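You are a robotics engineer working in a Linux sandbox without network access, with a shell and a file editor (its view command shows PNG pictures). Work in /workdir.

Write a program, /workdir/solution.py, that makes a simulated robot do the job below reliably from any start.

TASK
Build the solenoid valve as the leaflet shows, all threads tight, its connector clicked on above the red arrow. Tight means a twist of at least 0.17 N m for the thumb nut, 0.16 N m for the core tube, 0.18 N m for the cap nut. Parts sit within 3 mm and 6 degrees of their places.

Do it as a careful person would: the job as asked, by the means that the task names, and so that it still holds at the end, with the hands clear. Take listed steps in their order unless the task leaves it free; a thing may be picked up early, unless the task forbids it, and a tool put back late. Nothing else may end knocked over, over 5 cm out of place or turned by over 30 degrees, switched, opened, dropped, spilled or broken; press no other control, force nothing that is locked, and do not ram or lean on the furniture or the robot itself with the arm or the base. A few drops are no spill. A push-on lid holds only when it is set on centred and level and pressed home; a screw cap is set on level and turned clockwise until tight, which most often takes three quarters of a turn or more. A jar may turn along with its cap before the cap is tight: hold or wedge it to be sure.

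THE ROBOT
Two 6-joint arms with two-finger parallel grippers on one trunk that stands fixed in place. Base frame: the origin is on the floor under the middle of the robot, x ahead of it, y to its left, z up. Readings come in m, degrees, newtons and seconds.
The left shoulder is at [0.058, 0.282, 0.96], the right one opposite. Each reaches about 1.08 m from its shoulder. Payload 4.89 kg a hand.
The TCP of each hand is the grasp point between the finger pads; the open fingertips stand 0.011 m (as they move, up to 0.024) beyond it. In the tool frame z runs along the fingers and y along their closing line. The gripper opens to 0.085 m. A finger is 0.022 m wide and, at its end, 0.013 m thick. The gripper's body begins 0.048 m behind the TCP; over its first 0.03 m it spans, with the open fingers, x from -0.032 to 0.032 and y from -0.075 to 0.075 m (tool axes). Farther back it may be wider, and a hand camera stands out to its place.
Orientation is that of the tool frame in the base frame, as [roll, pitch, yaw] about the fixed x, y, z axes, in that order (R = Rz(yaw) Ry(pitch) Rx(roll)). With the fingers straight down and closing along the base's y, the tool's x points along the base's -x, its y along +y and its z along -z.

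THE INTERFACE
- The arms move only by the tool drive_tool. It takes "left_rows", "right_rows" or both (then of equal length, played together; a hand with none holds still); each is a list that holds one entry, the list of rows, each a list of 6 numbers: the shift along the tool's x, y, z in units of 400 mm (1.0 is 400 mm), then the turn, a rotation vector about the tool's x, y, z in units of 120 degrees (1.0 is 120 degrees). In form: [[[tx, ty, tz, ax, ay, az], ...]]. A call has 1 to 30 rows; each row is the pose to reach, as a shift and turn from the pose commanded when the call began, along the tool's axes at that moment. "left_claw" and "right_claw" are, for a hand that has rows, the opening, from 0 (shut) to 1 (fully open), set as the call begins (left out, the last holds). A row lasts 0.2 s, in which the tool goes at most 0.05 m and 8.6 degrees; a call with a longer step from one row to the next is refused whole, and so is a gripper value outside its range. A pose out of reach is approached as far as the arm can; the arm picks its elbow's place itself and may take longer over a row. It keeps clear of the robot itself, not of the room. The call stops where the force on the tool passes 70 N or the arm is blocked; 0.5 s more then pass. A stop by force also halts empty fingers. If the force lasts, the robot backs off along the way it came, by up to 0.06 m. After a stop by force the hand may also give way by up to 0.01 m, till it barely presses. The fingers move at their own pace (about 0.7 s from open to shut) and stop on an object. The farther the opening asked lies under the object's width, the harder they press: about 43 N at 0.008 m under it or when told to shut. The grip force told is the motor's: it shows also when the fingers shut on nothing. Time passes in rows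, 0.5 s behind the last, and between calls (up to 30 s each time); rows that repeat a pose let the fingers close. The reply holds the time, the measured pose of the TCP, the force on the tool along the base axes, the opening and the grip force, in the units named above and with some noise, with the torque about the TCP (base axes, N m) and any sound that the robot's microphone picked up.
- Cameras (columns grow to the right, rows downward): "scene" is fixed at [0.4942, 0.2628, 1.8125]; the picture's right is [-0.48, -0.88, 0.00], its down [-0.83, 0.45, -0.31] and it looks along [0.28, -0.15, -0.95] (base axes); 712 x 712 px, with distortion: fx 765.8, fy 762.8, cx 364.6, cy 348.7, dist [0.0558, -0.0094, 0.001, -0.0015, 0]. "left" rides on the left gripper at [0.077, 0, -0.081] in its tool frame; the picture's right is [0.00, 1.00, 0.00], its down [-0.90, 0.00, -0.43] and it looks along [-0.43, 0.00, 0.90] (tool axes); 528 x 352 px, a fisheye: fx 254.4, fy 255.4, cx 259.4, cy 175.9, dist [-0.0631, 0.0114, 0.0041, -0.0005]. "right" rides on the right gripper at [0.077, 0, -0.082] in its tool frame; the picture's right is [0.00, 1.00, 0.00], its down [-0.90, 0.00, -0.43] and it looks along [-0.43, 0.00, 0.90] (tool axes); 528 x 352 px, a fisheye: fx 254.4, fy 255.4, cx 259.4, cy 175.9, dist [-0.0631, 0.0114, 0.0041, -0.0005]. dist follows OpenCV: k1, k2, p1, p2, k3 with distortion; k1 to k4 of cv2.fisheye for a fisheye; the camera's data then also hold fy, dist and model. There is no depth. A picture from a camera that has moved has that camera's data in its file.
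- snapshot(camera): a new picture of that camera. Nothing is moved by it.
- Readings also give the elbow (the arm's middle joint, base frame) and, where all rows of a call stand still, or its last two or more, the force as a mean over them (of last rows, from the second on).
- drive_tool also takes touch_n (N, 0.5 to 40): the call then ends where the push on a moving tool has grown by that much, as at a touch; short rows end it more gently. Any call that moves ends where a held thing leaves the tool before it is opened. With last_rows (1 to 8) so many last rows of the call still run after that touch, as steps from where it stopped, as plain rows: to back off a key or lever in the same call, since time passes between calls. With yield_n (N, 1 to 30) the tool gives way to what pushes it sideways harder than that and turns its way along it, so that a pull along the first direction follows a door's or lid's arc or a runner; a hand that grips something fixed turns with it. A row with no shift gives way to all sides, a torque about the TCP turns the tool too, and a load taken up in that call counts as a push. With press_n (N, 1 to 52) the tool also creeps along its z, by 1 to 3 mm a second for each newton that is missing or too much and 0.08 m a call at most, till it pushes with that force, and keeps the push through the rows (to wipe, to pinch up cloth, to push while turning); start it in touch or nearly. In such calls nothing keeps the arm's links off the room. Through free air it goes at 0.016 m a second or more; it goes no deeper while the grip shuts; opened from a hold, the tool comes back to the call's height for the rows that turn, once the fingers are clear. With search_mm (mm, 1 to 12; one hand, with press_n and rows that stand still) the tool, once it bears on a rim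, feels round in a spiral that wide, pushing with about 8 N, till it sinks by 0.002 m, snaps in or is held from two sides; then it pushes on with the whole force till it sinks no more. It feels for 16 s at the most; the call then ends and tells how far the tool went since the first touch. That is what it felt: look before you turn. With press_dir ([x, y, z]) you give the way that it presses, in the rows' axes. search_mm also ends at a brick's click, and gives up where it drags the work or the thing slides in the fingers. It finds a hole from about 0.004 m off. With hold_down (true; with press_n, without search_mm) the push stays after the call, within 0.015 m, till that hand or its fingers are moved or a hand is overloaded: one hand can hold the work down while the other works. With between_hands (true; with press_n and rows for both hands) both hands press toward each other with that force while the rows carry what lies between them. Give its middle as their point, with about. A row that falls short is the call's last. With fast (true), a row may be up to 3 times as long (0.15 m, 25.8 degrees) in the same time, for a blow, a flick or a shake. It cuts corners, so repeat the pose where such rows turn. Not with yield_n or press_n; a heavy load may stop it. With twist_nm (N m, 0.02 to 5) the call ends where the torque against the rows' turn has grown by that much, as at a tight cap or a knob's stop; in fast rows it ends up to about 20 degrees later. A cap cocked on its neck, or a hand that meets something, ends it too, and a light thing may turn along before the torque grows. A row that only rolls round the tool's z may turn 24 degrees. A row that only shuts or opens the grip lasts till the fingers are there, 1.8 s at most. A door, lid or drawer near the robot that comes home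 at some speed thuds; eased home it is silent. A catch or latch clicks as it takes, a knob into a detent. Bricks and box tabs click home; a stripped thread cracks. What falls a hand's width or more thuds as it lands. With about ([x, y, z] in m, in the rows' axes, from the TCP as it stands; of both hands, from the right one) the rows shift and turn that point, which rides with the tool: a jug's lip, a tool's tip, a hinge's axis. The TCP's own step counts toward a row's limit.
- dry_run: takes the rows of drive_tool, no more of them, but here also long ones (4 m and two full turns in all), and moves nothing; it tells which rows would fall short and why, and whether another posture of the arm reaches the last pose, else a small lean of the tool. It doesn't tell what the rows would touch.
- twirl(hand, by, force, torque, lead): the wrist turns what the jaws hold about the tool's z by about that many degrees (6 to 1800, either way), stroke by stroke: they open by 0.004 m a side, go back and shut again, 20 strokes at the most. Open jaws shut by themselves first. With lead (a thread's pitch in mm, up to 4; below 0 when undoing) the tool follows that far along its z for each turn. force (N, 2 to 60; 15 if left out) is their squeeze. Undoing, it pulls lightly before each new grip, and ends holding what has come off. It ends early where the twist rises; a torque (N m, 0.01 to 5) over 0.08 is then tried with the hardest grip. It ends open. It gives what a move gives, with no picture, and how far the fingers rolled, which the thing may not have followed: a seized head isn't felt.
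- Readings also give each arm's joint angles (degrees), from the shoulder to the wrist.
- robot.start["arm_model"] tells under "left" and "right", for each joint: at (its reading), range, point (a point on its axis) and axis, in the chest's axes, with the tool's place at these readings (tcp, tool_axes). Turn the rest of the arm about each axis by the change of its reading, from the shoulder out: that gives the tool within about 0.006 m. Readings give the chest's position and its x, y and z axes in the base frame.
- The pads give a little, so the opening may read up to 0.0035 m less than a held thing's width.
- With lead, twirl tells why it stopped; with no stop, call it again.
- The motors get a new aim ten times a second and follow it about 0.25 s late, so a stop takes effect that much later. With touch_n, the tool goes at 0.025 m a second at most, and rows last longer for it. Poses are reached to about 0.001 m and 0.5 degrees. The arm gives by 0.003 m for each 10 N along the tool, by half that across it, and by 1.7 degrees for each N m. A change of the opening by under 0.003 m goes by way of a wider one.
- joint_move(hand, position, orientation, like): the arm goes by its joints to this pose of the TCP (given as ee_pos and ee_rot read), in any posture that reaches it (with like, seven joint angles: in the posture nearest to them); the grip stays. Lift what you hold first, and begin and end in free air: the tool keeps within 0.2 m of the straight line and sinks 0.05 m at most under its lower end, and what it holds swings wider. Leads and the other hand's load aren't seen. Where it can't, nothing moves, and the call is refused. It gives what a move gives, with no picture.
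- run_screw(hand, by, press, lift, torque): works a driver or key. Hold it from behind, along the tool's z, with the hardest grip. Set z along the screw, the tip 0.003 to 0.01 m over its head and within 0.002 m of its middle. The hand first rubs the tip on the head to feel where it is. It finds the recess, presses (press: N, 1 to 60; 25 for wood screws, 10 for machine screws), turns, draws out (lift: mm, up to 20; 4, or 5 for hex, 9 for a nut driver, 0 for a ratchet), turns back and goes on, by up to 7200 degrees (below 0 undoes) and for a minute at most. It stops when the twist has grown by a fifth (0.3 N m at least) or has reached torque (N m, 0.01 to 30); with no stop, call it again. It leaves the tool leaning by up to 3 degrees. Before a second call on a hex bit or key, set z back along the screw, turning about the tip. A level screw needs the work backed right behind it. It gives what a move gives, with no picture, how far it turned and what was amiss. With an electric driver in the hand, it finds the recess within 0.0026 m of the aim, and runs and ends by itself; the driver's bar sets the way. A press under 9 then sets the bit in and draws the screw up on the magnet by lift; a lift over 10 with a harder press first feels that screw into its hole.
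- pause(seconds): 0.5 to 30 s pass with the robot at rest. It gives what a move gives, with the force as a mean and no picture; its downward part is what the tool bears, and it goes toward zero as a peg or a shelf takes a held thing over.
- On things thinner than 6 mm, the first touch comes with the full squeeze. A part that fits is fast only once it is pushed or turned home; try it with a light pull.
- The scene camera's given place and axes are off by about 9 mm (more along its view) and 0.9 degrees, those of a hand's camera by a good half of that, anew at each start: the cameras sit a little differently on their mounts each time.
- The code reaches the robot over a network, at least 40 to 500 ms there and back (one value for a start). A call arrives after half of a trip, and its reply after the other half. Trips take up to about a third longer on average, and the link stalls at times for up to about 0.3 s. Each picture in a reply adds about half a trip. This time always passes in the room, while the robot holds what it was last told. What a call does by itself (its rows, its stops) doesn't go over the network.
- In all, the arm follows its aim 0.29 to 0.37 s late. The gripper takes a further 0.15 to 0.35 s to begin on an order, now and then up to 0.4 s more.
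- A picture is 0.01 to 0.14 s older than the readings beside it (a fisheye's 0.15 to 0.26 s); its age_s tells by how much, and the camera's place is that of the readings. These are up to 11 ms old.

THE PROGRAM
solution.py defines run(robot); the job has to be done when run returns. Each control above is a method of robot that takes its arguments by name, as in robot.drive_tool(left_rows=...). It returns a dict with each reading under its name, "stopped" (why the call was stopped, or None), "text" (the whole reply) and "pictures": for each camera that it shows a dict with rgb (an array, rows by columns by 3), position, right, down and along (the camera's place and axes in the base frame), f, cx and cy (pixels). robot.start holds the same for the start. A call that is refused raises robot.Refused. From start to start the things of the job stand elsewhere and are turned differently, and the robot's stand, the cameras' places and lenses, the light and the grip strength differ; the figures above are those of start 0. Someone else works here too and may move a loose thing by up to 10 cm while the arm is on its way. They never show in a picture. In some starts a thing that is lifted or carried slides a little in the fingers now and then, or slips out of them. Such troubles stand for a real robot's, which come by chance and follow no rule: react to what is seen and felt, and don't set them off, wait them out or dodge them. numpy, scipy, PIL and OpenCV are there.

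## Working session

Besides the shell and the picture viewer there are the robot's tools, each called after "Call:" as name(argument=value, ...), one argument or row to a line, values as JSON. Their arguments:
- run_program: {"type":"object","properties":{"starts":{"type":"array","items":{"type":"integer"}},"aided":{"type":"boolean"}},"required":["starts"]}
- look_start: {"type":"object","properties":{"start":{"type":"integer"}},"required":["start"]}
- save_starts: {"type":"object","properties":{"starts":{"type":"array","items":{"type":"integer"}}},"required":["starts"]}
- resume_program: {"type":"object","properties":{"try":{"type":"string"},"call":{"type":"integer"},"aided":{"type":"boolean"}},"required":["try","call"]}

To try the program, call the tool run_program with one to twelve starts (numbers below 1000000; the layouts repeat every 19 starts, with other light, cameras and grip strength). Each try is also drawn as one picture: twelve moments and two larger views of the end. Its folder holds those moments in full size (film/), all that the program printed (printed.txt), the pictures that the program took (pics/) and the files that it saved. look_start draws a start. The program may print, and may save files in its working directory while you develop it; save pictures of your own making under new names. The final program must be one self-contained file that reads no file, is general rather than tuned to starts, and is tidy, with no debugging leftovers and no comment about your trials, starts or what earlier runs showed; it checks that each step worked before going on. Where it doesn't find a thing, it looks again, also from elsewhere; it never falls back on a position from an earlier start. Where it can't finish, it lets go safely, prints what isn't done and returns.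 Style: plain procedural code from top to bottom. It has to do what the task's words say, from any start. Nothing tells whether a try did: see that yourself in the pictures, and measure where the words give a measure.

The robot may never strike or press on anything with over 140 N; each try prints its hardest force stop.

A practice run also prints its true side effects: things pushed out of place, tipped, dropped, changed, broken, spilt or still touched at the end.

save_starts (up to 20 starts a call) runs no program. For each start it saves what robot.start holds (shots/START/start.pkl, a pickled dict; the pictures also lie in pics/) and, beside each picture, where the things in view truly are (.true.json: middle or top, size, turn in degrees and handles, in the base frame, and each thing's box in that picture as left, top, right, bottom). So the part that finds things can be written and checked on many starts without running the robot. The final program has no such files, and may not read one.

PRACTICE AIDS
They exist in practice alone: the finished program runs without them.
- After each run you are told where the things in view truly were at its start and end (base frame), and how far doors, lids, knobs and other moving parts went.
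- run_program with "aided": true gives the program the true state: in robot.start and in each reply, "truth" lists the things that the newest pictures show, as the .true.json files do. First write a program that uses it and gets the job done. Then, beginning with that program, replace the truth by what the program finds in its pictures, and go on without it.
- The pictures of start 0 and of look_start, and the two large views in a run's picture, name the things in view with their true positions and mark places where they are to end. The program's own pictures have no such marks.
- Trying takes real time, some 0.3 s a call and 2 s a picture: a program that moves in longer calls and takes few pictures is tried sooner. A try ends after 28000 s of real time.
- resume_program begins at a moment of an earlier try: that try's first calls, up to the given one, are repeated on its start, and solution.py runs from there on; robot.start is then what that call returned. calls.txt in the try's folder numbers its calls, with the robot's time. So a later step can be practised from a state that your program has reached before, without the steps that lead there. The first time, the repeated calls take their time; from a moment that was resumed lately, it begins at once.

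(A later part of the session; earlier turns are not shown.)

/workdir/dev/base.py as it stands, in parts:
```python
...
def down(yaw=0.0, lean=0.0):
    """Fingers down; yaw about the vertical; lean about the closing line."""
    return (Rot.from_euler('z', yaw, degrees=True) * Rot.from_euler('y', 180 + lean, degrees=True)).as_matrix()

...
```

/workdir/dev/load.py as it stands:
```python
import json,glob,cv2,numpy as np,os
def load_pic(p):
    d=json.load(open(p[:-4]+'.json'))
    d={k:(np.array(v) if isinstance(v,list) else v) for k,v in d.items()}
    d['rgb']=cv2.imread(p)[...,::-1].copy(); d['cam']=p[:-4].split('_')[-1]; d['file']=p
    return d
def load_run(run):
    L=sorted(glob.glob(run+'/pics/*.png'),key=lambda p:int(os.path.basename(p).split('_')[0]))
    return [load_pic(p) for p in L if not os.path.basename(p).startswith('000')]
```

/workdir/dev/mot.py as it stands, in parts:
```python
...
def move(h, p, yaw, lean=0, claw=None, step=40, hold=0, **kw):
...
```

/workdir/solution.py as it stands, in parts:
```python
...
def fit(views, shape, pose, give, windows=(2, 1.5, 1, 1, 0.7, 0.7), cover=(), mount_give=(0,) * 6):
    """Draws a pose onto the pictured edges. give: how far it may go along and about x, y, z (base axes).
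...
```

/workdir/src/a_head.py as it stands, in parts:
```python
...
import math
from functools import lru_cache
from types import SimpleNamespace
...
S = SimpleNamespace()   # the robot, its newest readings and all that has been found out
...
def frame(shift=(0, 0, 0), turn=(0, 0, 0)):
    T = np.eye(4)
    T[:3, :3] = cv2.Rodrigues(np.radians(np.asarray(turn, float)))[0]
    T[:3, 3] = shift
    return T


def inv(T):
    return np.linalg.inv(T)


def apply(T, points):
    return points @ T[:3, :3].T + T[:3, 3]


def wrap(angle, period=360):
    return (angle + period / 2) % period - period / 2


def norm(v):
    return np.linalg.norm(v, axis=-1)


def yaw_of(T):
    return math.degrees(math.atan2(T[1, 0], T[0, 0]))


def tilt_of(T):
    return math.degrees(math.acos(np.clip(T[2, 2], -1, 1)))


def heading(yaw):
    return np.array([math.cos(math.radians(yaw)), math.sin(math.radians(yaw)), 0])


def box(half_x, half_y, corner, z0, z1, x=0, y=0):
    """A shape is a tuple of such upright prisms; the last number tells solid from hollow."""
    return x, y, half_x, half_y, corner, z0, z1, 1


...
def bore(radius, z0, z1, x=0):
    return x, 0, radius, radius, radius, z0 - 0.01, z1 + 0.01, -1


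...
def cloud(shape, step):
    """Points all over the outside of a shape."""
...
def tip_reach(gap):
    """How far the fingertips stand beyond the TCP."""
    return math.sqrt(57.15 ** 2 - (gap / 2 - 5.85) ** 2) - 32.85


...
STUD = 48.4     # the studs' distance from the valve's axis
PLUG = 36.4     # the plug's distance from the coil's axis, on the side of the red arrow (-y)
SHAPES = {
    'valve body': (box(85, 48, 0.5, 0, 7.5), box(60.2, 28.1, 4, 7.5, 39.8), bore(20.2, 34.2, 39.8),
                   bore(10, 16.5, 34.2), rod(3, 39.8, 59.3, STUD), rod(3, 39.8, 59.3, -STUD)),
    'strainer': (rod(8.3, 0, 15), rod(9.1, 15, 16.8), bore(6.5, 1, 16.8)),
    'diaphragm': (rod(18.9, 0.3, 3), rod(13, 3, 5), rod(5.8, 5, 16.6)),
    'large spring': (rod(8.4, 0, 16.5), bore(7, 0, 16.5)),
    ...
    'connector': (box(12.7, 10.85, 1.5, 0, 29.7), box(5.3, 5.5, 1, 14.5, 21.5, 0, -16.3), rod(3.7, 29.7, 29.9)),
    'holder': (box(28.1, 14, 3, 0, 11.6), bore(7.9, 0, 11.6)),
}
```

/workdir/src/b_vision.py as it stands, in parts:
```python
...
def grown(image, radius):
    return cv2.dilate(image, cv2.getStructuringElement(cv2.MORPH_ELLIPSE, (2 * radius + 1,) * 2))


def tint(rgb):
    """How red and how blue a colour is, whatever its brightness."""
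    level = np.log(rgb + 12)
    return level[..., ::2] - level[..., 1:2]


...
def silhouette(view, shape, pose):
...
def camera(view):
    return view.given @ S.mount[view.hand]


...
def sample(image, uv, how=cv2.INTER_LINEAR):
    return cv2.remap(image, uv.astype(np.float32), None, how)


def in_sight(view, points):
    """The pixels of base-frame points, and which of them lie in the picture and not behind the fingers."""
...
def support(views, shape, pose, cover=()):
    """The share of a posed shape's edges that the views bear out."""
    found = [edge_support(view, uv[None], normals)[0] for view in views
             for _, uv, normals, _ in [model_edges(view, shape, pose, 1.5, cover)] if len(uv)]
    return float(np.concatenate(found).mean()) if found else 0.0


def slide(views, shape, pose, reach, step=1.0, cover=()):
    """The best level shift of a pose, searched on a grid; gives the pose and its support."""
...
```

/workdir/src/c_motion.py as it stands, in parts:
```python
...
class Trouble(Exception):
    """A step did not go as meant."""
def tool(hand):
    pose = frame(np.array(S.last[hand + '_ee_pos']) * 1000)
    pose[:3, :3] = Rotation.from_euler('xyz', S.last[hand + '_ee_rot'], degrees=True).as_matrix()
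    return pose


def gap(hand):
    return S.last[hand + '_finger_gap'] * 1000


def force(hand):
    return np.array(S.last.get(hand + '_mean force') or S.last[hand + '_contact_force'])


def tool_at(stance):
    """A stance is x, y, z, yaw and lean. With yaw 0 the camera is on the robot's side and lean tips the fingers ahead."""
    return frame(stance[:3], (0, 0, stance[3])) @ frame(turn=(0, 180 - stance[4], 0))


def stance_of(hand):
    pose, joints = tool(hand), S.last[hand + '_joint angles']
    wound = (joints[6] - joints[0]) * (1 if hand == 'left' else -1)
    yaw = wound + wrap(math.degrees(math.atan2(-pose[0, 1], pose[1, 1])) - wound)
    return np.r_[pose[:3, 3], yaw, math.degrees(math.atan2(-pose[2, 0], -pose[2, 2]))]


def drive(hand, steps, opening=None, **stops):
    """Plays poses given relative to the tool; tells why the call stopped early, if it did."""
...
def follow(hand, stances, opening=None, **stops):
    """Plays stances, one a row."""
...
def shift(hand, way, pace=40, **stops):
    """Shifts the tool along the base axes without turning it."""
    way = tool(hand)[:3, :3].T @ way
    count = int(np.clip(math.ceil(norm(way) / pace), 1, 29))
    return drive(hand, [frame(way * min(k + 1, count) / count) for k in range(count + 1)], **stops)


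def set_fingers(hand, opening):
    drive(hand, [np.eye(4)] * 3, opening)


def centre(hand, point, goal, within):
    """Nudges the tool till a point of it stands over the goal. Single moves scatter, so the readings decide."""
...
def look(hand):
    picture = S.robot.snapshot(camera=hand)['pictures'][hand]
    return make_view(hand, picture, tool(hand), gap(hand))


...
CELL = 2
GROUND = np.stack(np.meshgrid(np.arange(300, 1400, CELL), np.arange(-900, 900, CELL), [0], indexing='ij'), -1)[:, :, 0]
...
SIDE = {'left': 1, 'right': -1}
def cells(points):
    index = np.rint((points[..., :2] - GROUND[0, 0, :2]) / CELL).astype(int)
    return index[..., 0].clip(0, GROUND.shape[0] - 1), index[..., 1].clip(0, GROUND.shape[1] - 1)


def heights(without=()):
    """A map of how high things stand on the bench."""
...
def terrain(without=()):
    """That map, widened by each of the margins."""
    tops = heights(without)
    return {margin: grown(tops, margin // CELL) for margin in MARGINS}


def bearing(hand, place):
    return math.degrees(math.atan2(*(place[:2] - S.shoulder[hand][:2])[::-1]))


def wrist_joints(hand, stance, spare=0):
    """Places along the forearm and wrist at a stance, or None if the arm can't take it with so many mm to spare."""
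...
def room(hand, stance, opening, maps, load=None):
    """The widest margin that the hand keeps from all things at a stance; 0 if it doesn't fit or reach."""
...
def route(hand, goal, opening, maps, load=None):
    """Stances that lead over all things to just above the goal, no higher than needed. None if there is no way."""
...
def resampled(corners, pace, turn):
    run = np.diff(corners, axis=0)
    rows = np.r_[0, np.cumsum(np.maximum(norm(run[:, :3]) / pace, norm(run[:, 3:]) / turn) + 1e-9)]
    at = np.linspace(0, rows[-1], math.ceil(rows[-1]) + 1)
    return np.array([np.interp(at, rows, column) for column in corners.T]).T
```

View /workdir/tmp/a.png

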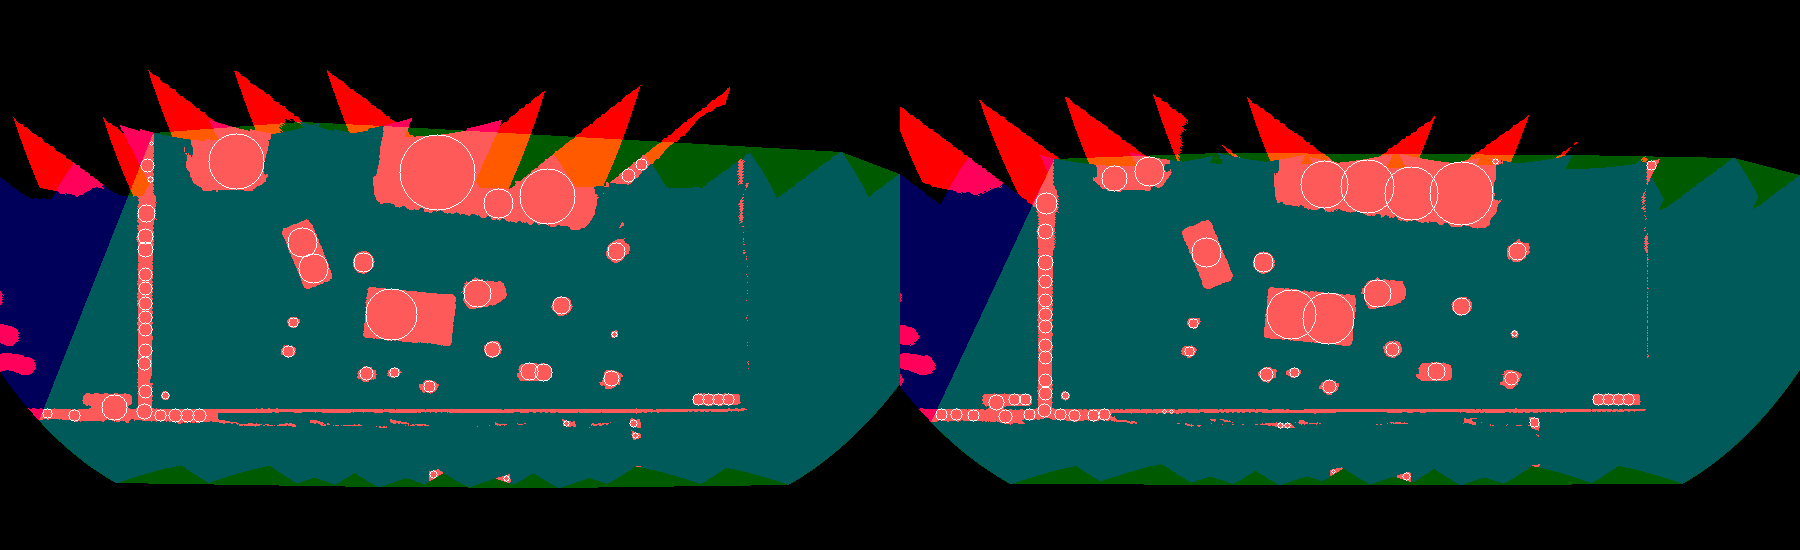

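```bash
cd /workdir && python3 - <<'E'
s=open('src/a_head.py').read()
s=s.replace("""    'holder': (box(28.1, 14, 3, 0, 11.6), bore(7.9, 0, 11.6)),
}
""","""}
EITHER_WAY_UP = ('large spring', 'small spring', 'coil ring')

# How an upright part is held: which of its prisms, and how far up it the fingertips end.
GRIPS = {'valve body': (1, 13), 'strainer': (0, 10.5), 'diaphragm': (2, 8), 'large spring': (0, 3.5),
         'bonnet': (1, 9.5), 'thumb nut': (0, 10), 'plunger': (0, 11), 'small spring': (0, 2), 'core tube': (0, 25),
         'coil': (0, 15), 'coil ring': (0, 1.8), 'cap nut': (0, 2), 'connector': (0, 12)}

# The leaflet's steps. Heights are those of the part's foot over the bench: where it enters, where it stops while
# it is held, and where it ends. For a thread, tips is the fingertips' height while turning.
Step = namedtuple('Step', 'name mouth stop seat x y tips', defaults=(0, 0, None))
STEPS = (Step('strainer', 34.2, 29.3, 16.3),
         Step('diaphragm', 39.8, 34, 34),
         Step('large spring', 50.8, 39.2, 39.2),
         Step('bonnet', 59.5, 39.9, 39.9),
         Step('thumb nut', 59.5, 54.2, 47.6, x=STUD, tips=63.5),
         Step('thumb nut', 59.5, 54.2, 47.6, x=-STUD, tips=63.5),
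         Step('plunger', 69.5, 61.9, 61.9),
         Step('small spring', 100.5, 93.7, 93.7),
         Step('core tube', 108.3, 66.1, 62, tips=90),
         Step('coil', 122.7, 74.6, 74.6),
         Step('coil ring', 122.7, 116.8, 116.8),
         Step('cap nut', 135.7, 132.4, 125.8, tips=129),
         Step('connector', 93.5, 92, 86.6, y=-PLUG))
PITCH = 1.0     # of all threads
TIGHT = 0.26    # N m, well over what each thread needs
""").replace("from functools import","from collections import namedtuple\nfrom functools import")
s=s.replace("""def heading(yaw):""","""def apart(a, b):
    return math.dist(a[:2], b[:2])


def heading(yaw):""")
open('src/a_head.py','w').write(s)

s=open('src/c_motion.py').read()
s+='''

def travel(hand, goal, opening=85, without=()):
    """Takes a hand over all things to a stance, or to as little above it as is clear of them."""
    other = HANDS[hand == 'left']
    if apart(tool(other)[:3, 3], parking(other)) > 30 and apart(goal, parking(hand)) > 30:
        travel(other, parking(other))
    load = S.held[hand]
    opening = gap(hand) if load else opening
    path = route(hand, goal, max(opening, gap(hand)), terrain([load, *without]), load)
    if path is None:
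        raise Trouble(f'no free way for the {hand} hand')
    pace = 16 if load else 36
    rows = np.vstack([resampled(np.array([stance_of(hand), path[0]]), pace, 7), resampled(path, pace, 7.6), path[-1]])
    if load:
        follow(hand, rows[1:])
        check_grip(hand)
    else:
        if abs(opening - gap(hand)) > 3 and path[0, 2] > stance_of(hand)[2] + 3:
            shift(hand, (0, 0, path[0, 2] - stance_of(hand)[2]))
            rows = np.vstack([resampled(path, pace, 7.6), path[-1]])
        follow(hand, np.vstack([rows[1:], rows[-1]]), opening)


def parking(hand):
    return np.array([430, 520 * SIDE[hand], S.table + 240, 0, 0])


def check_grip(hand):
    if gap(hand) < S.held[hand].width - 3:
        name, S.held[hand] = S.held[hand].name, None
        raise Trouble(f'the {name} is not in the fingers')
'''
open('src/c_motion.py','w').write(s)
E
cat > src/d_survey.py <<'E'


# ---------------------------------------------------------------- finding the things

def new_thing(name, pose, extra=()):
    return SimpleNamespace(name=name, pose=pose, extra=extra)


def shape_of(thing):
    """A thing's shape; the valve's grows with what is built on it."""
    return SHAPES[thing.name] + thing.extra


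def middle_of(thing):
    return apply(thing.pose, cloud(SHAPES[thing.name], 3)).mean(0)


def is_round(prism):
    return prism[2] == prism[4]


@lru_cache(None)
def rest_poses(name):
    """The ways in which a part can lie on the bench, upright first."""
    points, poses = cloud(SHAPES[name], 1.0), [np.eye(4)]
    for spin in (0,) if is_round(SHAPES[name][0]) else (0, 90, 180, 270):
        profile = apply(frame(turn=(0, 0, spin)), points)[:, ::2]
        hull = cv2.convexHull(np.float32(profile))[:, 0]
        for a, b in zip(hull, np.roll(hull, -1, 0)):
            tilt = math.degrees(math.atan2(*(b - a)[::-1]))
            stable = norm(b - a) > 6 and 0.05 < (profile.mean(0) - a) @ (b - a) / norm(b - a) ** 2 < 0.95
            if stable and (20 < tilt < 175 or abs(tilt) > 175 and spin == 0 and name not in EITHER_WAY_UP):
                turned = frame(turn=(0, tilt, 0)) @ frame(turn=(0, 0, spin))
                lying = apply(turned, points)
                poses.append(frame(-np.r_[lying.mean(0)[:2], lying[:, 2].min()]) @ turned)
    return poses


def ground_cover(views, things):
    """For each cell of the bench: whether it is seen past these things, and whether it is seen to be bare."""
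    bare, seen, ground = 0, 0, np.float32(GROUND + (0, 0, S.table + 3))
    for view in views:
        uv, sighted = in_sight(view, ground)
        ray = camera(view)[:3, 3] - ground
        behind = sum((silhouette(view, shape_of(thing), thing.pose) for thing in things), np.zeros_like(view.mat))
        weight = sighted * (ray[..., 2] / norm(ray)) ** 3 * (sample(grown(behind, 3), uv, cv2.INTER_NEAREST) == 0)
        bare, seen = bare + weight * sample(view.mat, uv, cv2.INTER_NEAREST), seen + weight
    return seen > 0.06, (seen > 0.06) & (bare > 0.25 * seen)


def lumps(seen, bare):
    """The middles and radii of the covered patches of the bench, leaving out its edges and the like."""
    covered = np.uint8(seen & ~bare & (GROUND[..., 0] > 530) & (abs(GROUND[..., 1]) < 660))
    lines = sum(cv2.morphologyEx(covered, cv2.MORPH_OPEN, np.ones(size)) for size in ((1, 141), (141, 1)))
    depth = cv2.distanceTransform(np.uint8(covered > lines), cv2.DIST_L2, 5) * CELL
    peaks, found = (depth == grown(depth, 4)) & (depth > 3.9), []
    for radius, place in sorted(zip(depth[peaks], GROUND[peaks].tolist()), reverse=True):
        if all(apart(place, other) > 1.3 * wide + 4 for other, wide in found):
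            found.append((place, radius))
    return [(np.array(place) + (0, 0, S.table), radius) for place, radius in found]


def nearest(views, place, count):
    """The views that show a place best."""
    corners = place + np.array([(12, 0, 0), (-12, 0, 0), (0, 12, 0), (0, -12, 0), (0, 0, 25)])
    clear = [view for view in views if in_sight(view, corners)[1].all()]
    return sorted(clear, key=lambda view: norm(camera(view)[:3, 3] - place))[:count]


def likeness(views, shape, pose):
    """How well a posed shape explains the views: by its edges, and by filling its patch of the picture."""
    shares = []
    for view in views:
        mask = silhouette(view, shape, pose) > 0
        if mask.any():
            covered = (view.mat == 0) & (view.fingers == 0)
            reach = cv2.distanceTransform(np.uint8(~mask), cv2.DIST_L2, 3)
            shares.append(covered[mask].mean() - 0.6 * covered[(reach > 4) & (reach < 9)].mean())
    return support(views, shape, pose) * max(np.mean(shares or [0]), 0)


def match(views, shape, place, rests, reach):
    """The best likeness and pose of a shape near a place, lying in one of these ways."""
    best = (0, None)
    for rest in rests:
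        turns = not is_round(shape[0]) or 5 < tilt_of(rest) < 175
        step = 6 if shape[0][2] > 50 else 15
        starts = [frame(place, (0, 0, yaw)) @ rest for yaw in range(0, 360 if turns else 1, step)]
        found = [slide(views[:2], shape, start, reach, max(1.5, reach / 12)) for start in starts]
        for pose, _ in sorted(found, key=lambda f: -f[1])[:3]:
            pose = fit(views, shape, slide(views, shape, pose, 4)[0], (3, 3, 0, 0, 0, 8 * turns), (3, 2, 1.5, 1))
            best = max(best, (likeness(views, shape, pose), pose), key=lambda b: b[0])
    return best


def recognise(views, things, wanted, upright, least):
    """Adds to the things those wanted parts that a patch on the bench resembles enough, the likeliest first."""
    offers = []
    for place, radius in lumps(*ground_cover(views, things)):
        chosen = nearest(views, place, 4)
        for name in set(wanted) if chosen else ():
            wide, long = (max(pick(prism[2:4]) for prism in SHAPES[name]) for pick in (min, max))
            if (wide - 6 if upright else min(wide / 2, 4)) < radius < wide + 14 and \
                    not any(name == other and apart(place, there) < 15 for other, there in S.ruled_out):
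                shape = SHAPES[name] + (S.valve.extra if name == 'valve body' else ())
                rests = rest_poses(name)[:1 if upright else None]
                offers.append((*match(chosen, shape, place, rests, long - wide + 14), name))
    for score, pose, name in sorted(offers, key=lambda offer: -offer[0]):
        if score > least and name in wanted:
            thing = new_thing(name, pose, S.valve.extra if name == 'valve body' else ())
            if all(apart(middle_of(thing), middle_of(other)) > 18 for other in things):
                wanted.remove(name)
                things.append(thing)
                note('seen', name, round(score, 2), pose[:3, 3], round(yaw_of(pose)), round(tilt_of(pose)))


def clutter_of(seen, bare, things):
    """How high to take all else on the bench to be: like the leaflet, it rises behind its front edge."""
    unknown, behind_mat = ~bare, np.maximum.accumulate(bare, 0)
    for thing in things:
        unknown &= seen | (norm(GROUND[..., :2] - middle_of(thing)[:2]) > shape_of(thing)[0][2] * 1.2 + 45)
    unknown = cv2.morphologyEx(np.uint8(unknown & behind_mat), cv2.MORPH_OPEN, np.ones((4, 4))) > 0
    rows = np.arange(len(GROUND))[:, None]
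    depth = (rows - np.maximum.accumulate(np.where(unknown, 0, rows), 0)) * CELL
    return np.float32(unknown * np.minimum(15 + 1.9 * depth, np.where(GROUND[..., 0] > 850, 280, 45)))


def sweep(hand, number):
    """Pictures of a hand's half of the bench; each sweep looks from other places."""
    side, aside, height = SIDE[hand], (0, 70, -50)[number % 3], S.table + (160, 140, 180)[number % 3]
    plan = [(660, y, 90) for y in (520, 370, 200, 30)] + [(850, y, -90) for y in (100, 280, 460)]
    return [view_from(hand, (x, side * (y + aside), height, side * (yaw - aside / 2), 0)) for x, y, yaw in plan]


def view_from(hand, stance):
    """A picture from a stance, or from as near to it as the arm gets freely."""
    stance, maps = np.array(stance, float), terrain()
    for _ in range(20):
        raised = stance + (0, 0, 40, 0, 0)
        if wrist_joints(hand, raised, 4) is not None and room(hand, raised, 85, maps) >= 12:
            break
        stance[:3] += (0, 0, 6) - 12 * heading(bearing(hand, stance))
    travel(hand, stance)
    return look(hand)


def survey(needed):
    """Finds the valve and all parts that are still to be built, and maps what else stands on the bench."""
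    for _ in range(3):
        views = [view for hand in HANDS for view in sweep(hand, S.sweeps)]
        S.sweeps += 1
        things, wanted = [], [step.name for step in STEPS[S.done:]]
        for hand in HANDS if not S.calibrated else ():
            recognise([view for view in views if view.hand == hand], things, ['valve body'] * (not things), True, 0.3)
        if not S.calibrated and things:
            S.valve, S.things = things[0], things
            S.clutter = np.maximum(clutter_of(*ground_cover(views, things), things), 80)
            calibrate()
        things = []
        recognise(views, things, ['valve body'], True, 0.3)
        if not things:
            continue
        S.valve, S.sighted = things[0], {}
        recognise(views, things, wanted, True, 0.45)
        recognise(views, things, wanted, not S.disturbed, 0.16)
        S.things, S.clutter = things, clutter_of(*ground_cover(views, things), things)
        S.area = S.area or cv2.boundingRect(np.float32([thing.pose[:2, 3] for thing in things]))
        S.disturbed = S.disturbed or bool(wanted)
        if needed not in wanted:
            return face_arrow(views)
    raise Trouble(f'the {needed} or the valve body is not to be seen')


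def face_arrow(views):
    """Turns the valve's pose so that the red arrow is on its -y side."""
    patch = np.array([(x, y, 7.5) for x in np.arange(-12, 12.1, 1) for y in np.arange(-47, -29, 1)])
    reds = []
    for pose in (S.valve.pose, S.valve.pose @ frame(turn=(0, 0, 180))):
        count = 0
        for view in nearest(views, pose[:3, 3], 8):
            uv, sighted = in_sight(view, apply(pose, patch))
            tints = tint(sample(view.rgb, uv[None])[0])
            count += (sighted & (tints[:, 0] > 0.55) & (tints[:, 0] + tints[:, 1] > 0.35)).sum()
        reds.append((count, pose))
    note('arrow', reds[0][0], reds[1][0])
    (less, _), (more, pose) = sorted(reds, key=lambda red: red[0])
    if more < 3 * less + 15:
        raise Trouble('the red arrow is not to be seen')
    S.valve.pose = pose


def views_of_valve(hand, plan):
    """Pictures from stances given as distance ahead and aside, height, yaw and lean, as the arm faces the valve."""
    place = S.valve.pose[:3, 3]
    facing = bearing(hand, place) + 9 * SIDE[hand]
    return [view_from(hand, (*(place + ahead * heading(facing) + aside * heading(facing + 90) + (0, 0, height)),
                             facing + yaw, lean)) for ahead, aside, height, yaw, lean in plan]


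def calibrate():
    """Finds from pictures of the valve body how each camera really sits on its hand."""
    shape, give, mount_give = SHAPES['valve body'], (9, 9, 6, 0, 0, 3), (5, 5, 5, 0.5, 0.5, 0.5)
    S.views = {}
    for hand in HANDS:
        views = views_of_valve(hand, ((-30, 0, 110, 0, 35), (0, -60, 110, -20, 0), (0, 0, 100, -45, 0),
                                      (0, 0, 100, -135, 0), (-60, 0, 150, -155, 0), (0, 60, 110, 20, 0),
                                      (0, 0, 100, 45, 0), (0, 0, 100, 135, 0)))
        tries = []
        for seat in [(x, y, 0) for x in (-8, 0, 8) for y in (-8, 0, 8)]:
            S.mount[hand] = frame(seat)
            pose = slide(views[1::2], shape, S.valve.pose, 16, 2)[0]
            pose = fit(views[1::2], shape, pose, give, (6, 4, 3, 2), mount_give=mount_give)
            tries.append((support(views[1::2], shape, pose), S.mount[hand], pose))
        _, S.mount[hand], pose = max(tries, key=lambda t: t[0])
        pose = fit(views, shape, pose, give, (3, 2, 2, 1.5, 1, 1, 1, 0.7, 0.7, 0.7), mount_give=mount_give)
        note('calibrated', hand, pose[:3, 3], yaw_of(pose), S.mount[hand][:3, 3], [round(support([v], shape, pose), 2) for v in views])
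        if min(support([view], shape, pose) for view in views) < 0.4:
            S.mount[hand] = np.eye(4)
            raise Trouble('the pictures of the valve body disagree')
        S.valve.pose, S.level[hand], S.views[hand] = pose, pose[2, 3], views
    S.calibrated, S.table = True, np.mean(list(S.level.values()))


def sight_valve(hand):
    """The valve's pose as this arm's own readings have it."""
    if hand not in S.sighted:
        shape, pose = shape_of(S.valve), S.valve.pose.copy()
        pose[2, 3] = S.level[hand]
        views = S.views.pop(hand, None)
        if not views or support(views, shape, slide(views, shape, pose, 2)[0]) < 0.5:
            views = views_of_valve(hand, [(0, 0, 100, yaw, 0) for yaw in (-135, -45, 45, 135)])
        pose = fit(views, shape, slide(views, shape, pose, 12, 1.5)[0], (3, 3, 0, 0, 0, 4), (4, 3, 2, 1.5, 1, 0.7, 0.7))
        note('sighted', hand, pose[:3, 3], yaw_of(pose), support(views, shape, pose))
        if support(views, shape, pose) < 0.4:
            raise Trouble('the valve is not where it was')
        S.valve.pose = S.sighted[hand] = pose
    return S.sighted[hand]
E
cat > src/e_hold.py <<'E'


# ---------------------------------------------------------------- taking and setting down

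def grip_prism(part):
    return SHAPES[part.name][GRIPS[part.name][0] if tilt_of(part.pose) < 15 else 0]


def grip_width(part):
    return 2 * grip_prism(part)[3 if part.name in ('valve body', 'bonnet') else 2]


def grip_yaws(part):
    """The tool's yaws at which the fingers close squarely on a part."""
    axis = part.pose[:3, 2]
    if not is_round(grip_prism(part)):
        across = part.pose[:3, 1 if part.name in ('valve body', 'bonnet') else 0]
    elif abs(axis[2]) < 0.97:
        across = np.cross(axis, (0, 0, 1))
    else:
        return np.arange(-220, 221, 10)
    return math.degrees(math.atan2(across[1], across[0])) + np.arange(-450, 451, 180) if abs(across[2]) < 0.2 else []


def grip_at(part, yaw, lean, turn=0):
    """The best stance of this yaw and lean to hold a part, and how good a hold it is. With turn, the part is to be
    set down with the tool leaning so much more: fingertips that then stand out below it make it fall that far."""
    prism, tip = grip_prism(part), tip_reach(grip_width(part))
    axes = tool_at((0, 0, 0, yaw, lean))[:3, :3]
    corners = np.array([(-11, 0, tip), (11, 0, tip)]) @ axes.T
    points = apply(part.pose, cloud(SHAPES[part.name], 3))
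    lowest = points[:, 2].min() + (GRIPS[part.name][1] if tilt_of(part.pose) < 15 else 1.8)
    line = apply(part.pose, np.outer(np.arange(prism[5], prism[6], 0.5), (0, 0, 1)))
    places = np.r_[line.mean(0)[:2], lowest - corners[:, 2].min()] + np.outer(np.arange(-50, 51), heading(yaw))

    def on_pads(points, edge):
        local = (points - places[:, None]) @ axes
        return (abs(local[..., 0]) < 11 + edge) & (local[..., 2] < tip + edge) & (local[..., 2] > tip - 37), local
    touching, local = on_pads(line, -0.5)
    worth = np.minimum(touching.sum(1) / 2, 9) - 0.2 * abs((local[..., 0] * touching).sum(1) / (touching.sum(1) + 1e-6))
    worth -= 0.3 * np.maximum(abs(np.arange(-50, 51) + tip * math.sin(math.radians(lean))) - 12, 0)
    wider = abs((points - line[0]) @ axes[:, 1]) > grip_width(part) / 2 + 1.2
    worth[on_pads(points[wider], 0)[0].any(1)] = -99
    if turn:
        up = axes @ tool_at((0, 0, 0, yaw, lean + turn))[2, :3]
        worth -= 0.7 * np.maximum((points @ up).min() + 1.8 - ((places[:, None] + corners) @ up).min(1), 0)
    return np.r_[places[worth.argmax()], yaw, lean], worth.max()


def opening_for(part):
    return grip_width(part) + 11


def examine(hand, part, stance):
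    """Looks closely at a part from over a stance, to make sure of what it is and to learn just how it lies."""
    place, shape = np.r_[middle_of(part)[:2], S.level[hand]], SHAPES[part.name]
    over = stance + (0, 0, max(prism[6] for prism in shape) / 2 + 12, 0, 0)
    sight = tool_at(over) @ inv(tool(hand)) @ camera(S.newest[hand]) if False else None
    above = over + np.r_[77 * heading(stance[3]), 0, 0]
    if stance[4] or room(hand, above + (0, 0, 40, 0, 0), 85, terrain()) < 8:
        above = over + np.r_[-45 * heading(bearing(hand, stance)), 0, 0] + (0, 0, 20, 0, 0)
    views = [view_from(hand, above)]
    travel(hand, over, min(85, opening_for(part) + 25))
    views.append(look(hand))
    for thing in S.things:
        for view in views:
            mask = (silhouette(view, shape_of(thing), thing.pose) > view.fingers)
            if thing is not part and in_sight(view, middle_of(thing))[1] and mask.sum() > 60 and view.mat[mask].mean() > 0.8:
                raise Trouble(f'the {thing.name} is not where it was')
    rests = rest_poses(part.name)
    found = [match(views, shape, place, [rest], 12) for rest in rests[:None if S.disturbed else 1]]
    score, pose = max(found, key=lambda f: f[0] * (1.15 if f[0] and abs(tilt_of(f[1]) - tilt_of(part.pose)) < 10 else 1))
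    rivals = {name: match(views, SHAPES[name], place, [np.eye(4)], 12)[0] for name in {s.name for s in STEPS[S.done:]}
              if name != part.name and abs(SHAPES[name][0][2] - shape[0][2]) < 3}
    note('examined', part.name, [round(f[0], 2) for f in found], {n: round(v, 2) for n, v in rivals.items()})
    if score < 0.18 or max(rivals.values(), default=0) > 1.25 * score:
        S.ruled_out.append((part.name, place))
        raise Trouble(f'the {part.name} is not where it seemed to be')
    part.pose = fit(views, shape, pose, (2, 2, 0, 0, 0, 0 if is_round(shape[0]) and tilt_of(pose) < 5 else 3), (1, 0.7, 0.7))
    note('found', part.name, part.pose[:3, 3], round(yaw_of(part.pose), 1), round(tilt_of(part.pose)))


def take(hand, part, stance):
    """Goes down round a part and grips it."""
    width = grip_width(part)
    travel(hand, stance + (0, 0, 6, 0, 0), opening_for(part))
    centre(hand, np.zeros(3), stance, 1.0)
    shift(hand, (0, 0, stance[2] - tool(hand)[2, 3]), 5, touch_n=5)
    if tool(hand)[2, 3] > stance[2] + 2.5:
        raise Trouble(f'the fingers met something at the {part.name}')
    set_fingers(hand, width - 9)
    part.in_tool, part.width = inv(tool(hand)) @ part.pose, gap(hand)
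    part.in_tool[1, 3] = 0
    note('held', part.name, part.in_tool[:3, 3], gap(hand), S.last[hand + '_finger_force'])
    if not -3.5 < gap(hand) - width < 2.5:
        set_fingers(hand, opening_for(part))
        raise Trouble(f'the {part.name} is not gripped as meant')
    S.held[hand] = part


def let_go(hand):
    """Takes the weight off the fingers and opens them."""
    part, S.held[hand] = S.held[hand], None
    if force(hand)[2] > 3:
        shift(hand, (0, 0, 0.3 * force(hand)[2]))
    part.pose = tool(hand) @ part.in_tool
    set_fingers(hand, part.width + 9)


def free_spots(part, builders):
    """Places with room for a part, the handiest first: near to it, and in good reach of an arm that can build it."""
    free = cv2.distanceTransform(np.uint8(heights([part]) == 0), cv2.DIST_L2, 5)[::10, ::10] * CELL
    spots = GROUND[::10, ::10] + (0, 0, S.table)
    x, y, width, depth = S.area
    need = max(prism[2] for prism in SHAPES[part.name]) + 28
    reach = np.min([norm(spots[..., :2] - S.shoulder[hand][:2]) for hand in builders], 0)
    good = (free > need) & (reach < 850) & (spots[..., 0] > x + 30) & (abs(spots[..., 1] - y - depth / 2) < depth / 2)
    cost = norm(spots - middle_of(part)) - 5 * np.minimum(free, need + 30) + 3 * np.maximum(x + 110 - spots[..., 0], 0)
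    return spots[good][cost[good].argsort()]


def plan_set_down(hand, part, lean, spots, maps):
    """A stance of this lean that brings a held part down on one of the spots."""
    yaw_now = stance_of(hand)[3] if S.held[hand] else part.grip[3]
    for least in (12, 4):
        for spot in spots[:120:3]:
            for yaw in yaw_now + np.array([0, 30, -30, 60, -60, 90, -90, 130, -130, 180, -180]):
                axes = tool_at((0, 0, 0, yaw, lean))
                points = apply(axes @ part.in_tool, cloud(SHAPES[part.name], 3))
                tips = apply(axes, np.array([(x, 0, tip_reach(part.width)) for x in (-11, 11)]))
                sink = min(points[:, 2].min(), tips[:, 2].min() - 1.5)
                stance = np.r_[spot - np.r_[points.mean(0)[:2], sink], yaw, lean]
                if wrist_joints(hand, stance, 5) is not None and room(hand, stance, part.width + 9, maps) >= least:
                    return stance
    return None


def set_down(hand, stance):
    """Carries the held part to a stance and lets it go there, once the bench bears it."""
    part = S.held[hand]
    travel(hand, stance + (0, 0, 10, 0, 0))
    shift(hand, (0, 0, stance[2] - 1 - tool(hand)[2, 3]), 3, touch_n=4)
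    check_grip(hand)
    note('set down', part.name, tool(hand)[2, 3] - stance[2])
    let_go(hand)
    rest = min(rest_poses(part.name), key=lambda pose: abs(tilt_of(pose) - tilt_of(part.pose)))
    if tilt_of(part.pose) < 50:
        part.pose = frame(np.r_[middle_of(part)[:2], S.table], (0, 0, yaw_of(part.pose)))
    part.pose[2, 3] += S.table - apply(part.pose, cloud(SHAPES[part.name], 3))[:, 2].min()


def plan_restage(part, builders, hands=HANDS):
    """A hand, a grip and a stance to set down at, that leave a part nearer to upright and in a builder's reach."""
    maps, spots, tilt = terrain([part]), free_spots(part, builders), tilt_of(part.pose)
    points = cloud(SHAPES[part.name], 3)
    tipping = math.degrees(math.atan2(points[points[:, 2] < 1, 0].max(), points[:, 2].mean()))
    goals = [(0, 0)] if tilt < 15 else [(0, 0), (tipping / 3, 2), (tipping * 0.6, 4)] + \
        [(tilt_of(rest), 12) for rest in rest_poses(part.name) if 15 < tilt_of(rest) < tilt - 25]
    offers = []
    for hand in hands:
        for yaw in grip_yaws(part)[::1 if tilt < 175 else 2]:
            ahead = math.degrees(math.atan2(part.pose[:3, 2] @ heading(yaw), part.pose[2, 2]))
            for turn, cost in [(sign * (abs(ahead) - goal), cost) for goal, cost in goals
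                               for sign in ((1, -1) if tilt > 175 else (np.sign(ahead) * (tilt > 15),))]:
                for lean in range(-66, 40, 6) if turn else (0, -15, -25, -35, -43, -50, -57, 15, 28):
                    if -67 < lean + turn < 40:
                        stance, worth = grip_at(part, yaw, lean, turn)
                        space = worth > 1.5 and room(hand, stance, opening_for(part), maps)
                        if space and wrist_joints(hand, stance + (0, 0, 25, 0, 0)) is not None:
                            ease = 4 * (wrist_joints(hand, stance, 8) is not None) - abs(lean) / 15
                            offers.append((worth + 3 * math.log(space) + ease - cost, hand, stance, lean + turn))
    for _, hand, stance, lean in sorted(offers, key=lambda offer: -offer[0])[:12]:
        part.grip, part.in_tool, part.width = stance, inv(tool_at(stance)) @ part.pose, grip_width(part)
        goal = plan_set_down(hand, part, lean, spots, maps)
        if goal is not None:
            return hand, stance, goal
    raise Trouble(f'no way to take hold of the {part.name}')
E
cat > src/f_build.py <<'E'


# ---------------------------------------------------------------- building

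def place_of(step, valve):
    return valve @ frame((step.x, step.y, step.seat))


def work_stance(step, valve, yaw, height):
    """The upright stance with the fingertips at this height over the bench, at a step's place."""
    return np.r_[place_of(step, valve)[:2, 3], valve[2, 3] + height + 24, yaw, 0]


def builders(step, valve, spare=3):
    """The arms that reach a step's place with the fingers straight down."""
    height = max(step.mouth, 60, 136 * (step.mouth > 110 or step.y != 0)) + 15 + GRIPS[step.name][1]
    return [hand for hand in HANDS if wrist_joints(hand, work_stance(step, valve, 0, height), spare) is not None]


def bring_valve_in_reach():
    """Drags the valve the least way that brings all its places into the reach of an arm."""
    for _ in range(4):
        valve, maps = S.valve, terrain([S.valve])
        if all(builders(step, valve.pose) for step in STEPS[S.done:]):
            return
        moves = sorted(((far, way, turn) for far in range(10, 130, 6) for way in range(110, 251, 10)
                        for turn in range(-24, 25, 8)), key=lambda move: move[0] + abs(move[2]) / 2 + 40 * (move[0] > 45))
        grips = [(hand, grip_at(valve, yaw, lean)[0]) for lean in (0, -15, 15, -30, 28)
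                 for hand in HANDS for yaw in grip_yaws(valve)]
        grips = [(hand, stance) for hand, stance in grips
                 if wrist_joints(hand, stance + (0, 0, 50, 0, 0), 3) is not None and room(hand, stance, 70, maps)]
        for far, way, turn in moves:
            place = valve.pose[:3, 3]
            change = [frame(place + share * far * heading(way), (0, 0, share * turn)) @ frame(-place)
                      for share in (0.25, 0.5, 0.75, 1)]
            if all(builders(step, change[-1] @ valve.pose, 7) for step in STEPS[S.done:]) and \
                    not any(maps[4][cells(apply(c @ valve.pose, cloud(shape_of(valve), 4)))].any() for c in change):
                drags = [(hand, stance, np.r_[apply(change[-1], stance[:3]), stance[3] + turn, stance[4]])
                         for hand, stance in grips]
                drags = [drag for drag in drags if room(drag[0], drag[2], 70, maps)]
                if drags:
                    break
        else:
            raise Trouble('no way to bring the valve into reach')
        hand, stance, goal = drags[0]
        note('drag', hand, far, way, turn, stance)
        sight_valve(hand)
        take(hand, valve, stance)
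        follow(hand, resampled(np.array([stance_of(hand), goal]), 3, 1.5))
        let_go(hand)
        S.sighted, S.views = {}, {}
        sight_valve(hand)
    raise Trouble('the valve does not come into reach')


def plan_build(part, step, hands):
    """A hand, a grip and a yaw at the valve that take an upright part straight to its place; or None."""
    at_part, at_valve, offers = terrain([part]), terrain([part, S.valve]), []
    square = not is_round(SHAPES[part.name][0])
    for hand in hands if tilt_of(part.pose) < 15 else ():
        valve = S.sighted.get(hand, S.valve.pose)
        facing = bearing(hand, valve[:3, 3]) + 9 * SIDE[hand]
        fits = lru_cache(None)(lambda yaw: room(hand, work_stance(step, valve, yaw, step.stop + GRIPS[part.name][1]),
                                                grip_width(part) + 14, at_valve))
        stance = grip_at(part, 0, 0)[0]
        for yaw in grip_yaws(part):
            stance = np.r_[stance[:3], yaw, 0]
            space = wrist_joints(hand, stance + (0, 0, 50, 0, 0), 3) is not None and \
                room(hand, stance, opening_for(part), at_part)
            turn = yaw_of(valve) - yaw_of(part.pose)
            ends = yaw + turn + np.arange(-720, 721, 180 if part.name == 'bonnet' else 360) if square else \
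                round(facing, -1) + np.arange(-60, 61, 30)
            for end in ends if space else ():
                if abs(end - facing) < 163 and fits(end):
                    effort = abs(yaw - stance_of(hand)[3]) / 150 + abs(end - yaw) / 200 + abs(end - facing) / 300
                    reach = max(apart(stance, S.shoulder[hand]), apart(valve[:3, 3], S.shoulder[hand]))
                    offers.append((math.log(min(space, 12) * min(fits(end), 12)) - effort - reach / 200, hand, stance, end))
    return max(offers, key=lambda offer: offer[0])[1:] if offers else None


def fetch(step):
    """Takes the step's part, first standing it up or moving it nearer if need be. Gives the hand and its yaw to be."""
    hands, examined = builders(step, S.valve.pose), None
    part = min((thing for thing in S.things if thing.name == step.name), default=None,
               key=lambda thing: (plan_build(thing, step, hands) is None, apart(thing.pose[:3, 3], S.valve.pose[:3, 3])))
    if part is None:
        raise Trouble(f'the {step.name} has not been seen')
    for _ in range(10):
        plan = examined and plan_build(part, step, [examined] if examined in hands else []) or plan_build(part, step, hands)
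        hand, stance, end = plan or plan_restage(part, hands)
        note('plan', part.name, 'build' if plan else 'restage', hand, stance, end)
        if plan:
            sight_valve(hand)
        if examined != hand:
            examine(hand, part, stance)
            examined = hand
            continue
        take(hand, part, stance)
        if plan:
            return hand, end
        set_down(hand, end)
        examined = None
    raise Trouble(f'the {step.name} can not be brought to the valve')


def foot(hand):
    """Where the held part's foot is; its height counts from the bench."""
    return (tool(hand) @ S.held[hand].in_tool)[:3, 3] - (0, 0, S.level[hand])


def check_hold(hand, view):
    """Sees how the part sits in the fingers now, for it may have slid."""
    part = S.held[hand]
    shape, meant = SHAPES[part.name], tool(hand) @ part.in_tool
    profile = [support([view], shape, frame((0, 0, -slid)) @ meant) for slid in np.arange(-3, 12, 0.5)]
    slid = np.argmax(profile) / 2 - 3
    pose = fit([view], shape, frame((0, 0, -slid)) @ meant, (0, 0, 1, 0, 0, 0 if is_round(shape[0]) else 2), (1.5, 1, 0.7))
    note('hold', part.name, 'slid %.1f' % (meant[2, 3] - pose[2, 3]), 'yaw %.1f' % wrap(yaw_of(pose) - yaw_of(meant)),
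         'sup %.2f %.2f' % (profile[6], max(profile)))
    if max(profile) < profile[6] + 0.08 or abs(meant[2, 3] - pose[2, 3]) < 1.5:
        pose[2, 3] = meant[2, 3]
    part.in_tool = inv(tool(hand)) @ pose


def check_valve(hand, view):
    """Makes sure that the valve still stands where it was sighted."""
    part, shape = S.held[hand], shape_of(S.valve)
    cover = [(SHAPES[part.name], tool(hand) @ part.in_tool)]
    pose = fit([view], shape, S.sighted[hand], (2, 2, 0, 0, 0, 2), (3, 2, 1, 0.7), cover)
    moved = inv(S.sighted[hand]) @ pose
    note('valve', moved[:2, 3], 'yaw %.2f' % yaw_of(moved), 'sup %.2f' % support([view], shape, pose, cover))
    if support([view], shape, pose, cover) < 0.25 or norm(moved[:2, 3]) > 2.5 or abs(yaw_of(moved)) > 2:
        raise Trouble('the valve is not where it was')


def aim(hand, step, within):
    """Brings the held part over its place, turned as it has to be."""
    part, place = S.held[hand], place_of(step, S.sighted[hand])
    if not is_round(SHAPES[part.name][0]):
        turn = wrap(yaw_of(place) - yaw_of(tool(hand) @ part.in_tool), 180)
        if abs(turn) > 0.25:
            drive(hand, [frame(turn=(0, 0, -turn))] * 2)
    centre(hand, part.in_tool[:3, 3], place[:3, 3], within)


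def insert(hand, step):
    """Lowers the held part into its place, feeling for the way in where it meets a rim."""
    part = S.held[hand]
    for attempt in range(4):
        view = look(hand)
        check_hold(hand, view)
        check_valve(hand, view)
        aim(hand, step, 1.2)
        shift(hand, (0, 0, step.mouth + 3 - foot(hand)[2]), 4, touch_n=4)
        aim(hand, step, 0.4)
        off = foot(hand) - place_of(step, S.sighted[hand])[:3, 3]
        shift(hand, (0, 0, step.stop - 2.5 - foot(hand)[2]), 3, touch_n=4)
        note('down', part.name, 'aimed', off[:2], 'at', (foot(hand) - place_of(step, S.sighted[hand])[:3, 3])[:2], 'over stop %.1f' % (foot(hand)[2] - step.stop), force(hand))
        for _ in range(2):
            if foot(hand)[2] > step.stop + 1.5:
                drive(hand, [np.eye(4)] * 12, press_n=7, search_mm=2.5)
                note('searched', (foot(hand) - place_of(step, S.sighted[hand])[:3, 3])[:2], 'over stop %.1f' % (foot(hand)[2] - step.stop), force(hand), S.last['stopped'])
        check_grip(hand)
        if foot(hand)[2] < step.stop + 1.5:
            return
        shift(hand, (0, 0, step.mouth + 12 - foot(hand)[2]), 4)
    raise Trouble(f'the {part.name} does not go in')


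def screw(hand, step):
    """Turns the part that sits on its thread until it is tight."""
    let_go(hand)
    goal, rolled = work_stance(step, S.sighted[hand], 0, step.tips), 0
    for _ in range(round((step.stop - step.seat) / PITCH) + 6):
        if abs(goal[2] - tool(hand)[2, 3]) > 0.9:
            shift(hand, (0, 0, goal[2] - tool(hand)[2, 3]))
        centre(hand, np.zeros(3), goal, 0.6)
        S.last = S.robot.twirl(hand=hand, by=360, lead=PITCH, torque=TIGHT)
        rolled += S.last.get('fingers rolled', 0)
        if S.last['stopped']:
            break
    note('screwed', step.name, rolled, S.last['stopped'])
    if 'torque asked for' not in (S.last['stopped'] or ''):
        set_fingers(hand, max(gap(hand), 40))
        raise Trouble(f'the {step.name} does not get tight')


def click(hand, step):
    """Presses the held connector home."""
    for push in (14, 22):
        drive(hand, [np.eye(4)] * 8, press_n=push)
        note('pressed', push, foot(hand)[2] - step.seat, force(hand), 'heard' in S.last['text'])
        if 'snap' in S.last['text'] or 'click' in S.last['text']:
            break
    let_go(hand)


def inspect(hand, step):
    """The pose in which the step's part really sits on the valve, and how sure that is."""
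    shape, place = SHAPES[step.name], place_of(step, S.sighted[hand])
    S.things.append(new_thing(step.name, place))
    stance, cover = stance_of(hand), [(shape_of(S.valve), S.sighted[hand])]
    facing = bearing(hand, stance)
    travel(hand, stance, 85)
    views = [look(hand), view_from(hand, stance + np.r_[35 * heading(stance[3]), 0, 0] + (0, 0, 0, -80 if stance[3] > facing else 80, 0))]
    S.things.pop()
    tries = [fit(views, shape, frame((0, 0, high)) @ place, (1.5, 1.5, 2, 2, 2, 0 if is_round(shape[0]) else 2), (2, 1.5, 1, 0.7), cover)
             for high in (0, 3, 6, 10, 15, 20)]
    scores = [support(views, shape, pose, cover) for pose in tries]
    pose = tries[int(np.argmax(np.array(scores) - np.r_[0, [0.05] * 5]))]
    off = inv(place) @ pose
    note('inspected', step.name, off[:3, 3], 'tilt %.1f yaw %.1f' % (tilt_of(off), yaw_of(off)), np.array(scores))
    return pose, max(scores)


def build(step):
    bring_valve_in_reach()
    hand, yaw = fetch(step)
    part = S.held[hand]
    travel(hand, work_stance(step, S.sighted[hand], yaw, step.mouth + 10 + GRIPS[step.name][1]))
    insert(hand, step)
    S.things = [thing for thing in S.things if thing is not part]
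    if step.tips:
        screw(hand, step)
    elif step.y:
        click(hand, step)
    else:
        let_go(hand)
    inspect(hand, step)
    S.valve.extra += tuple((x + step.x, y + step.y, hx, hy, corner, z0 + step.seat, z1 + step.seat, sign)
                           for x, y, hx, hy, corner, z0, z1, sign in SHAPES[step.name] if sign > 0 or z1 > 25)


def make_safe():
    """Sets down what a hand still holds, and takes both hands up."""
    for hand in HANDS:
        part = S.held[hand]
        try:
            if part is S.valve:
                let_go(hand)
            elif part:
                check_grip(hand)
                shift(hand, (0, 0, 12), 4)
                lean = stance_of(hand)[4]
                goal = plan_set_down(hand, part, lean, free_spots(part, [hand]), terrain([part]))
                if goal is not None:
                    set_down(hand, goal)
        except Trouble as trouble:
            print('While setting down:', trouble)
        if S.held[hand]:
            let_go(hand)
        if tool(hand)[2, 3] < S.table + 170:
            shift(hand, (0, 0, min(70, S.table + 175 - tool(hand)[2, 3])), 15)


def run(robot):
    chest = np.array(robot.start['chest position'])
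    vars(S).update(robot=robot, last=robot.start, table=740, done=0, sweeps=0, things=[], ruled_out=[], area=None,
                   sighted={}, level={}, views={}, calibrated=False, disturbed=False,
                   valve=new_thing('valve body', None), held=dict.fromkeys(HANDS), mount={h: np.eye(4) for h in HANDS},
                   shoulder={h: 1000 * (chest + robot.start['arm_model'][h]['point'][0]) for h in HANDS},
                   clutter=np.float32(np.clip(1.9 * (GROUND[..., 0] - 900), 80, 280)))
    troubles, surveyed = 0, False
    while S.done < len(STEPS) and troubles < 5 and S.last['t'] < 3600:
        step = STEPS[S.done]
        try:
            if not surveyed:
                survey(step.name)
            surveyed = True
            build(step)
            S.done, troubles = S.done + 1, 0
        except (Trouble, robot.Refused) as trouble:
            note('TROUBLE', step.name, trouble)
            troubles, surveyed, S.disturbed = troubles + 1, False, True
            make_safe()
    for hand in HANDS:
        travel(hand, parking(hand))
    print('Not done: ' + ', '.join(step.name for step in STEPS[S.done:]) if STEPS[S.done:] else 'The valve is built.')
E
sed -i '/sight = tool_at(over) @ inv/d' src/e_hold.py; python3 -c "
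import sys; sys.path.insert(0,'dev')
from tools import *"; grep -n "fingers rolled" runs/011_start4/log.txt | head -1 | cut -c1-60
```

```text
216:228 353.0 twirl r {'by': 360, 'lead': 1.0, 'torque': 0.2
```

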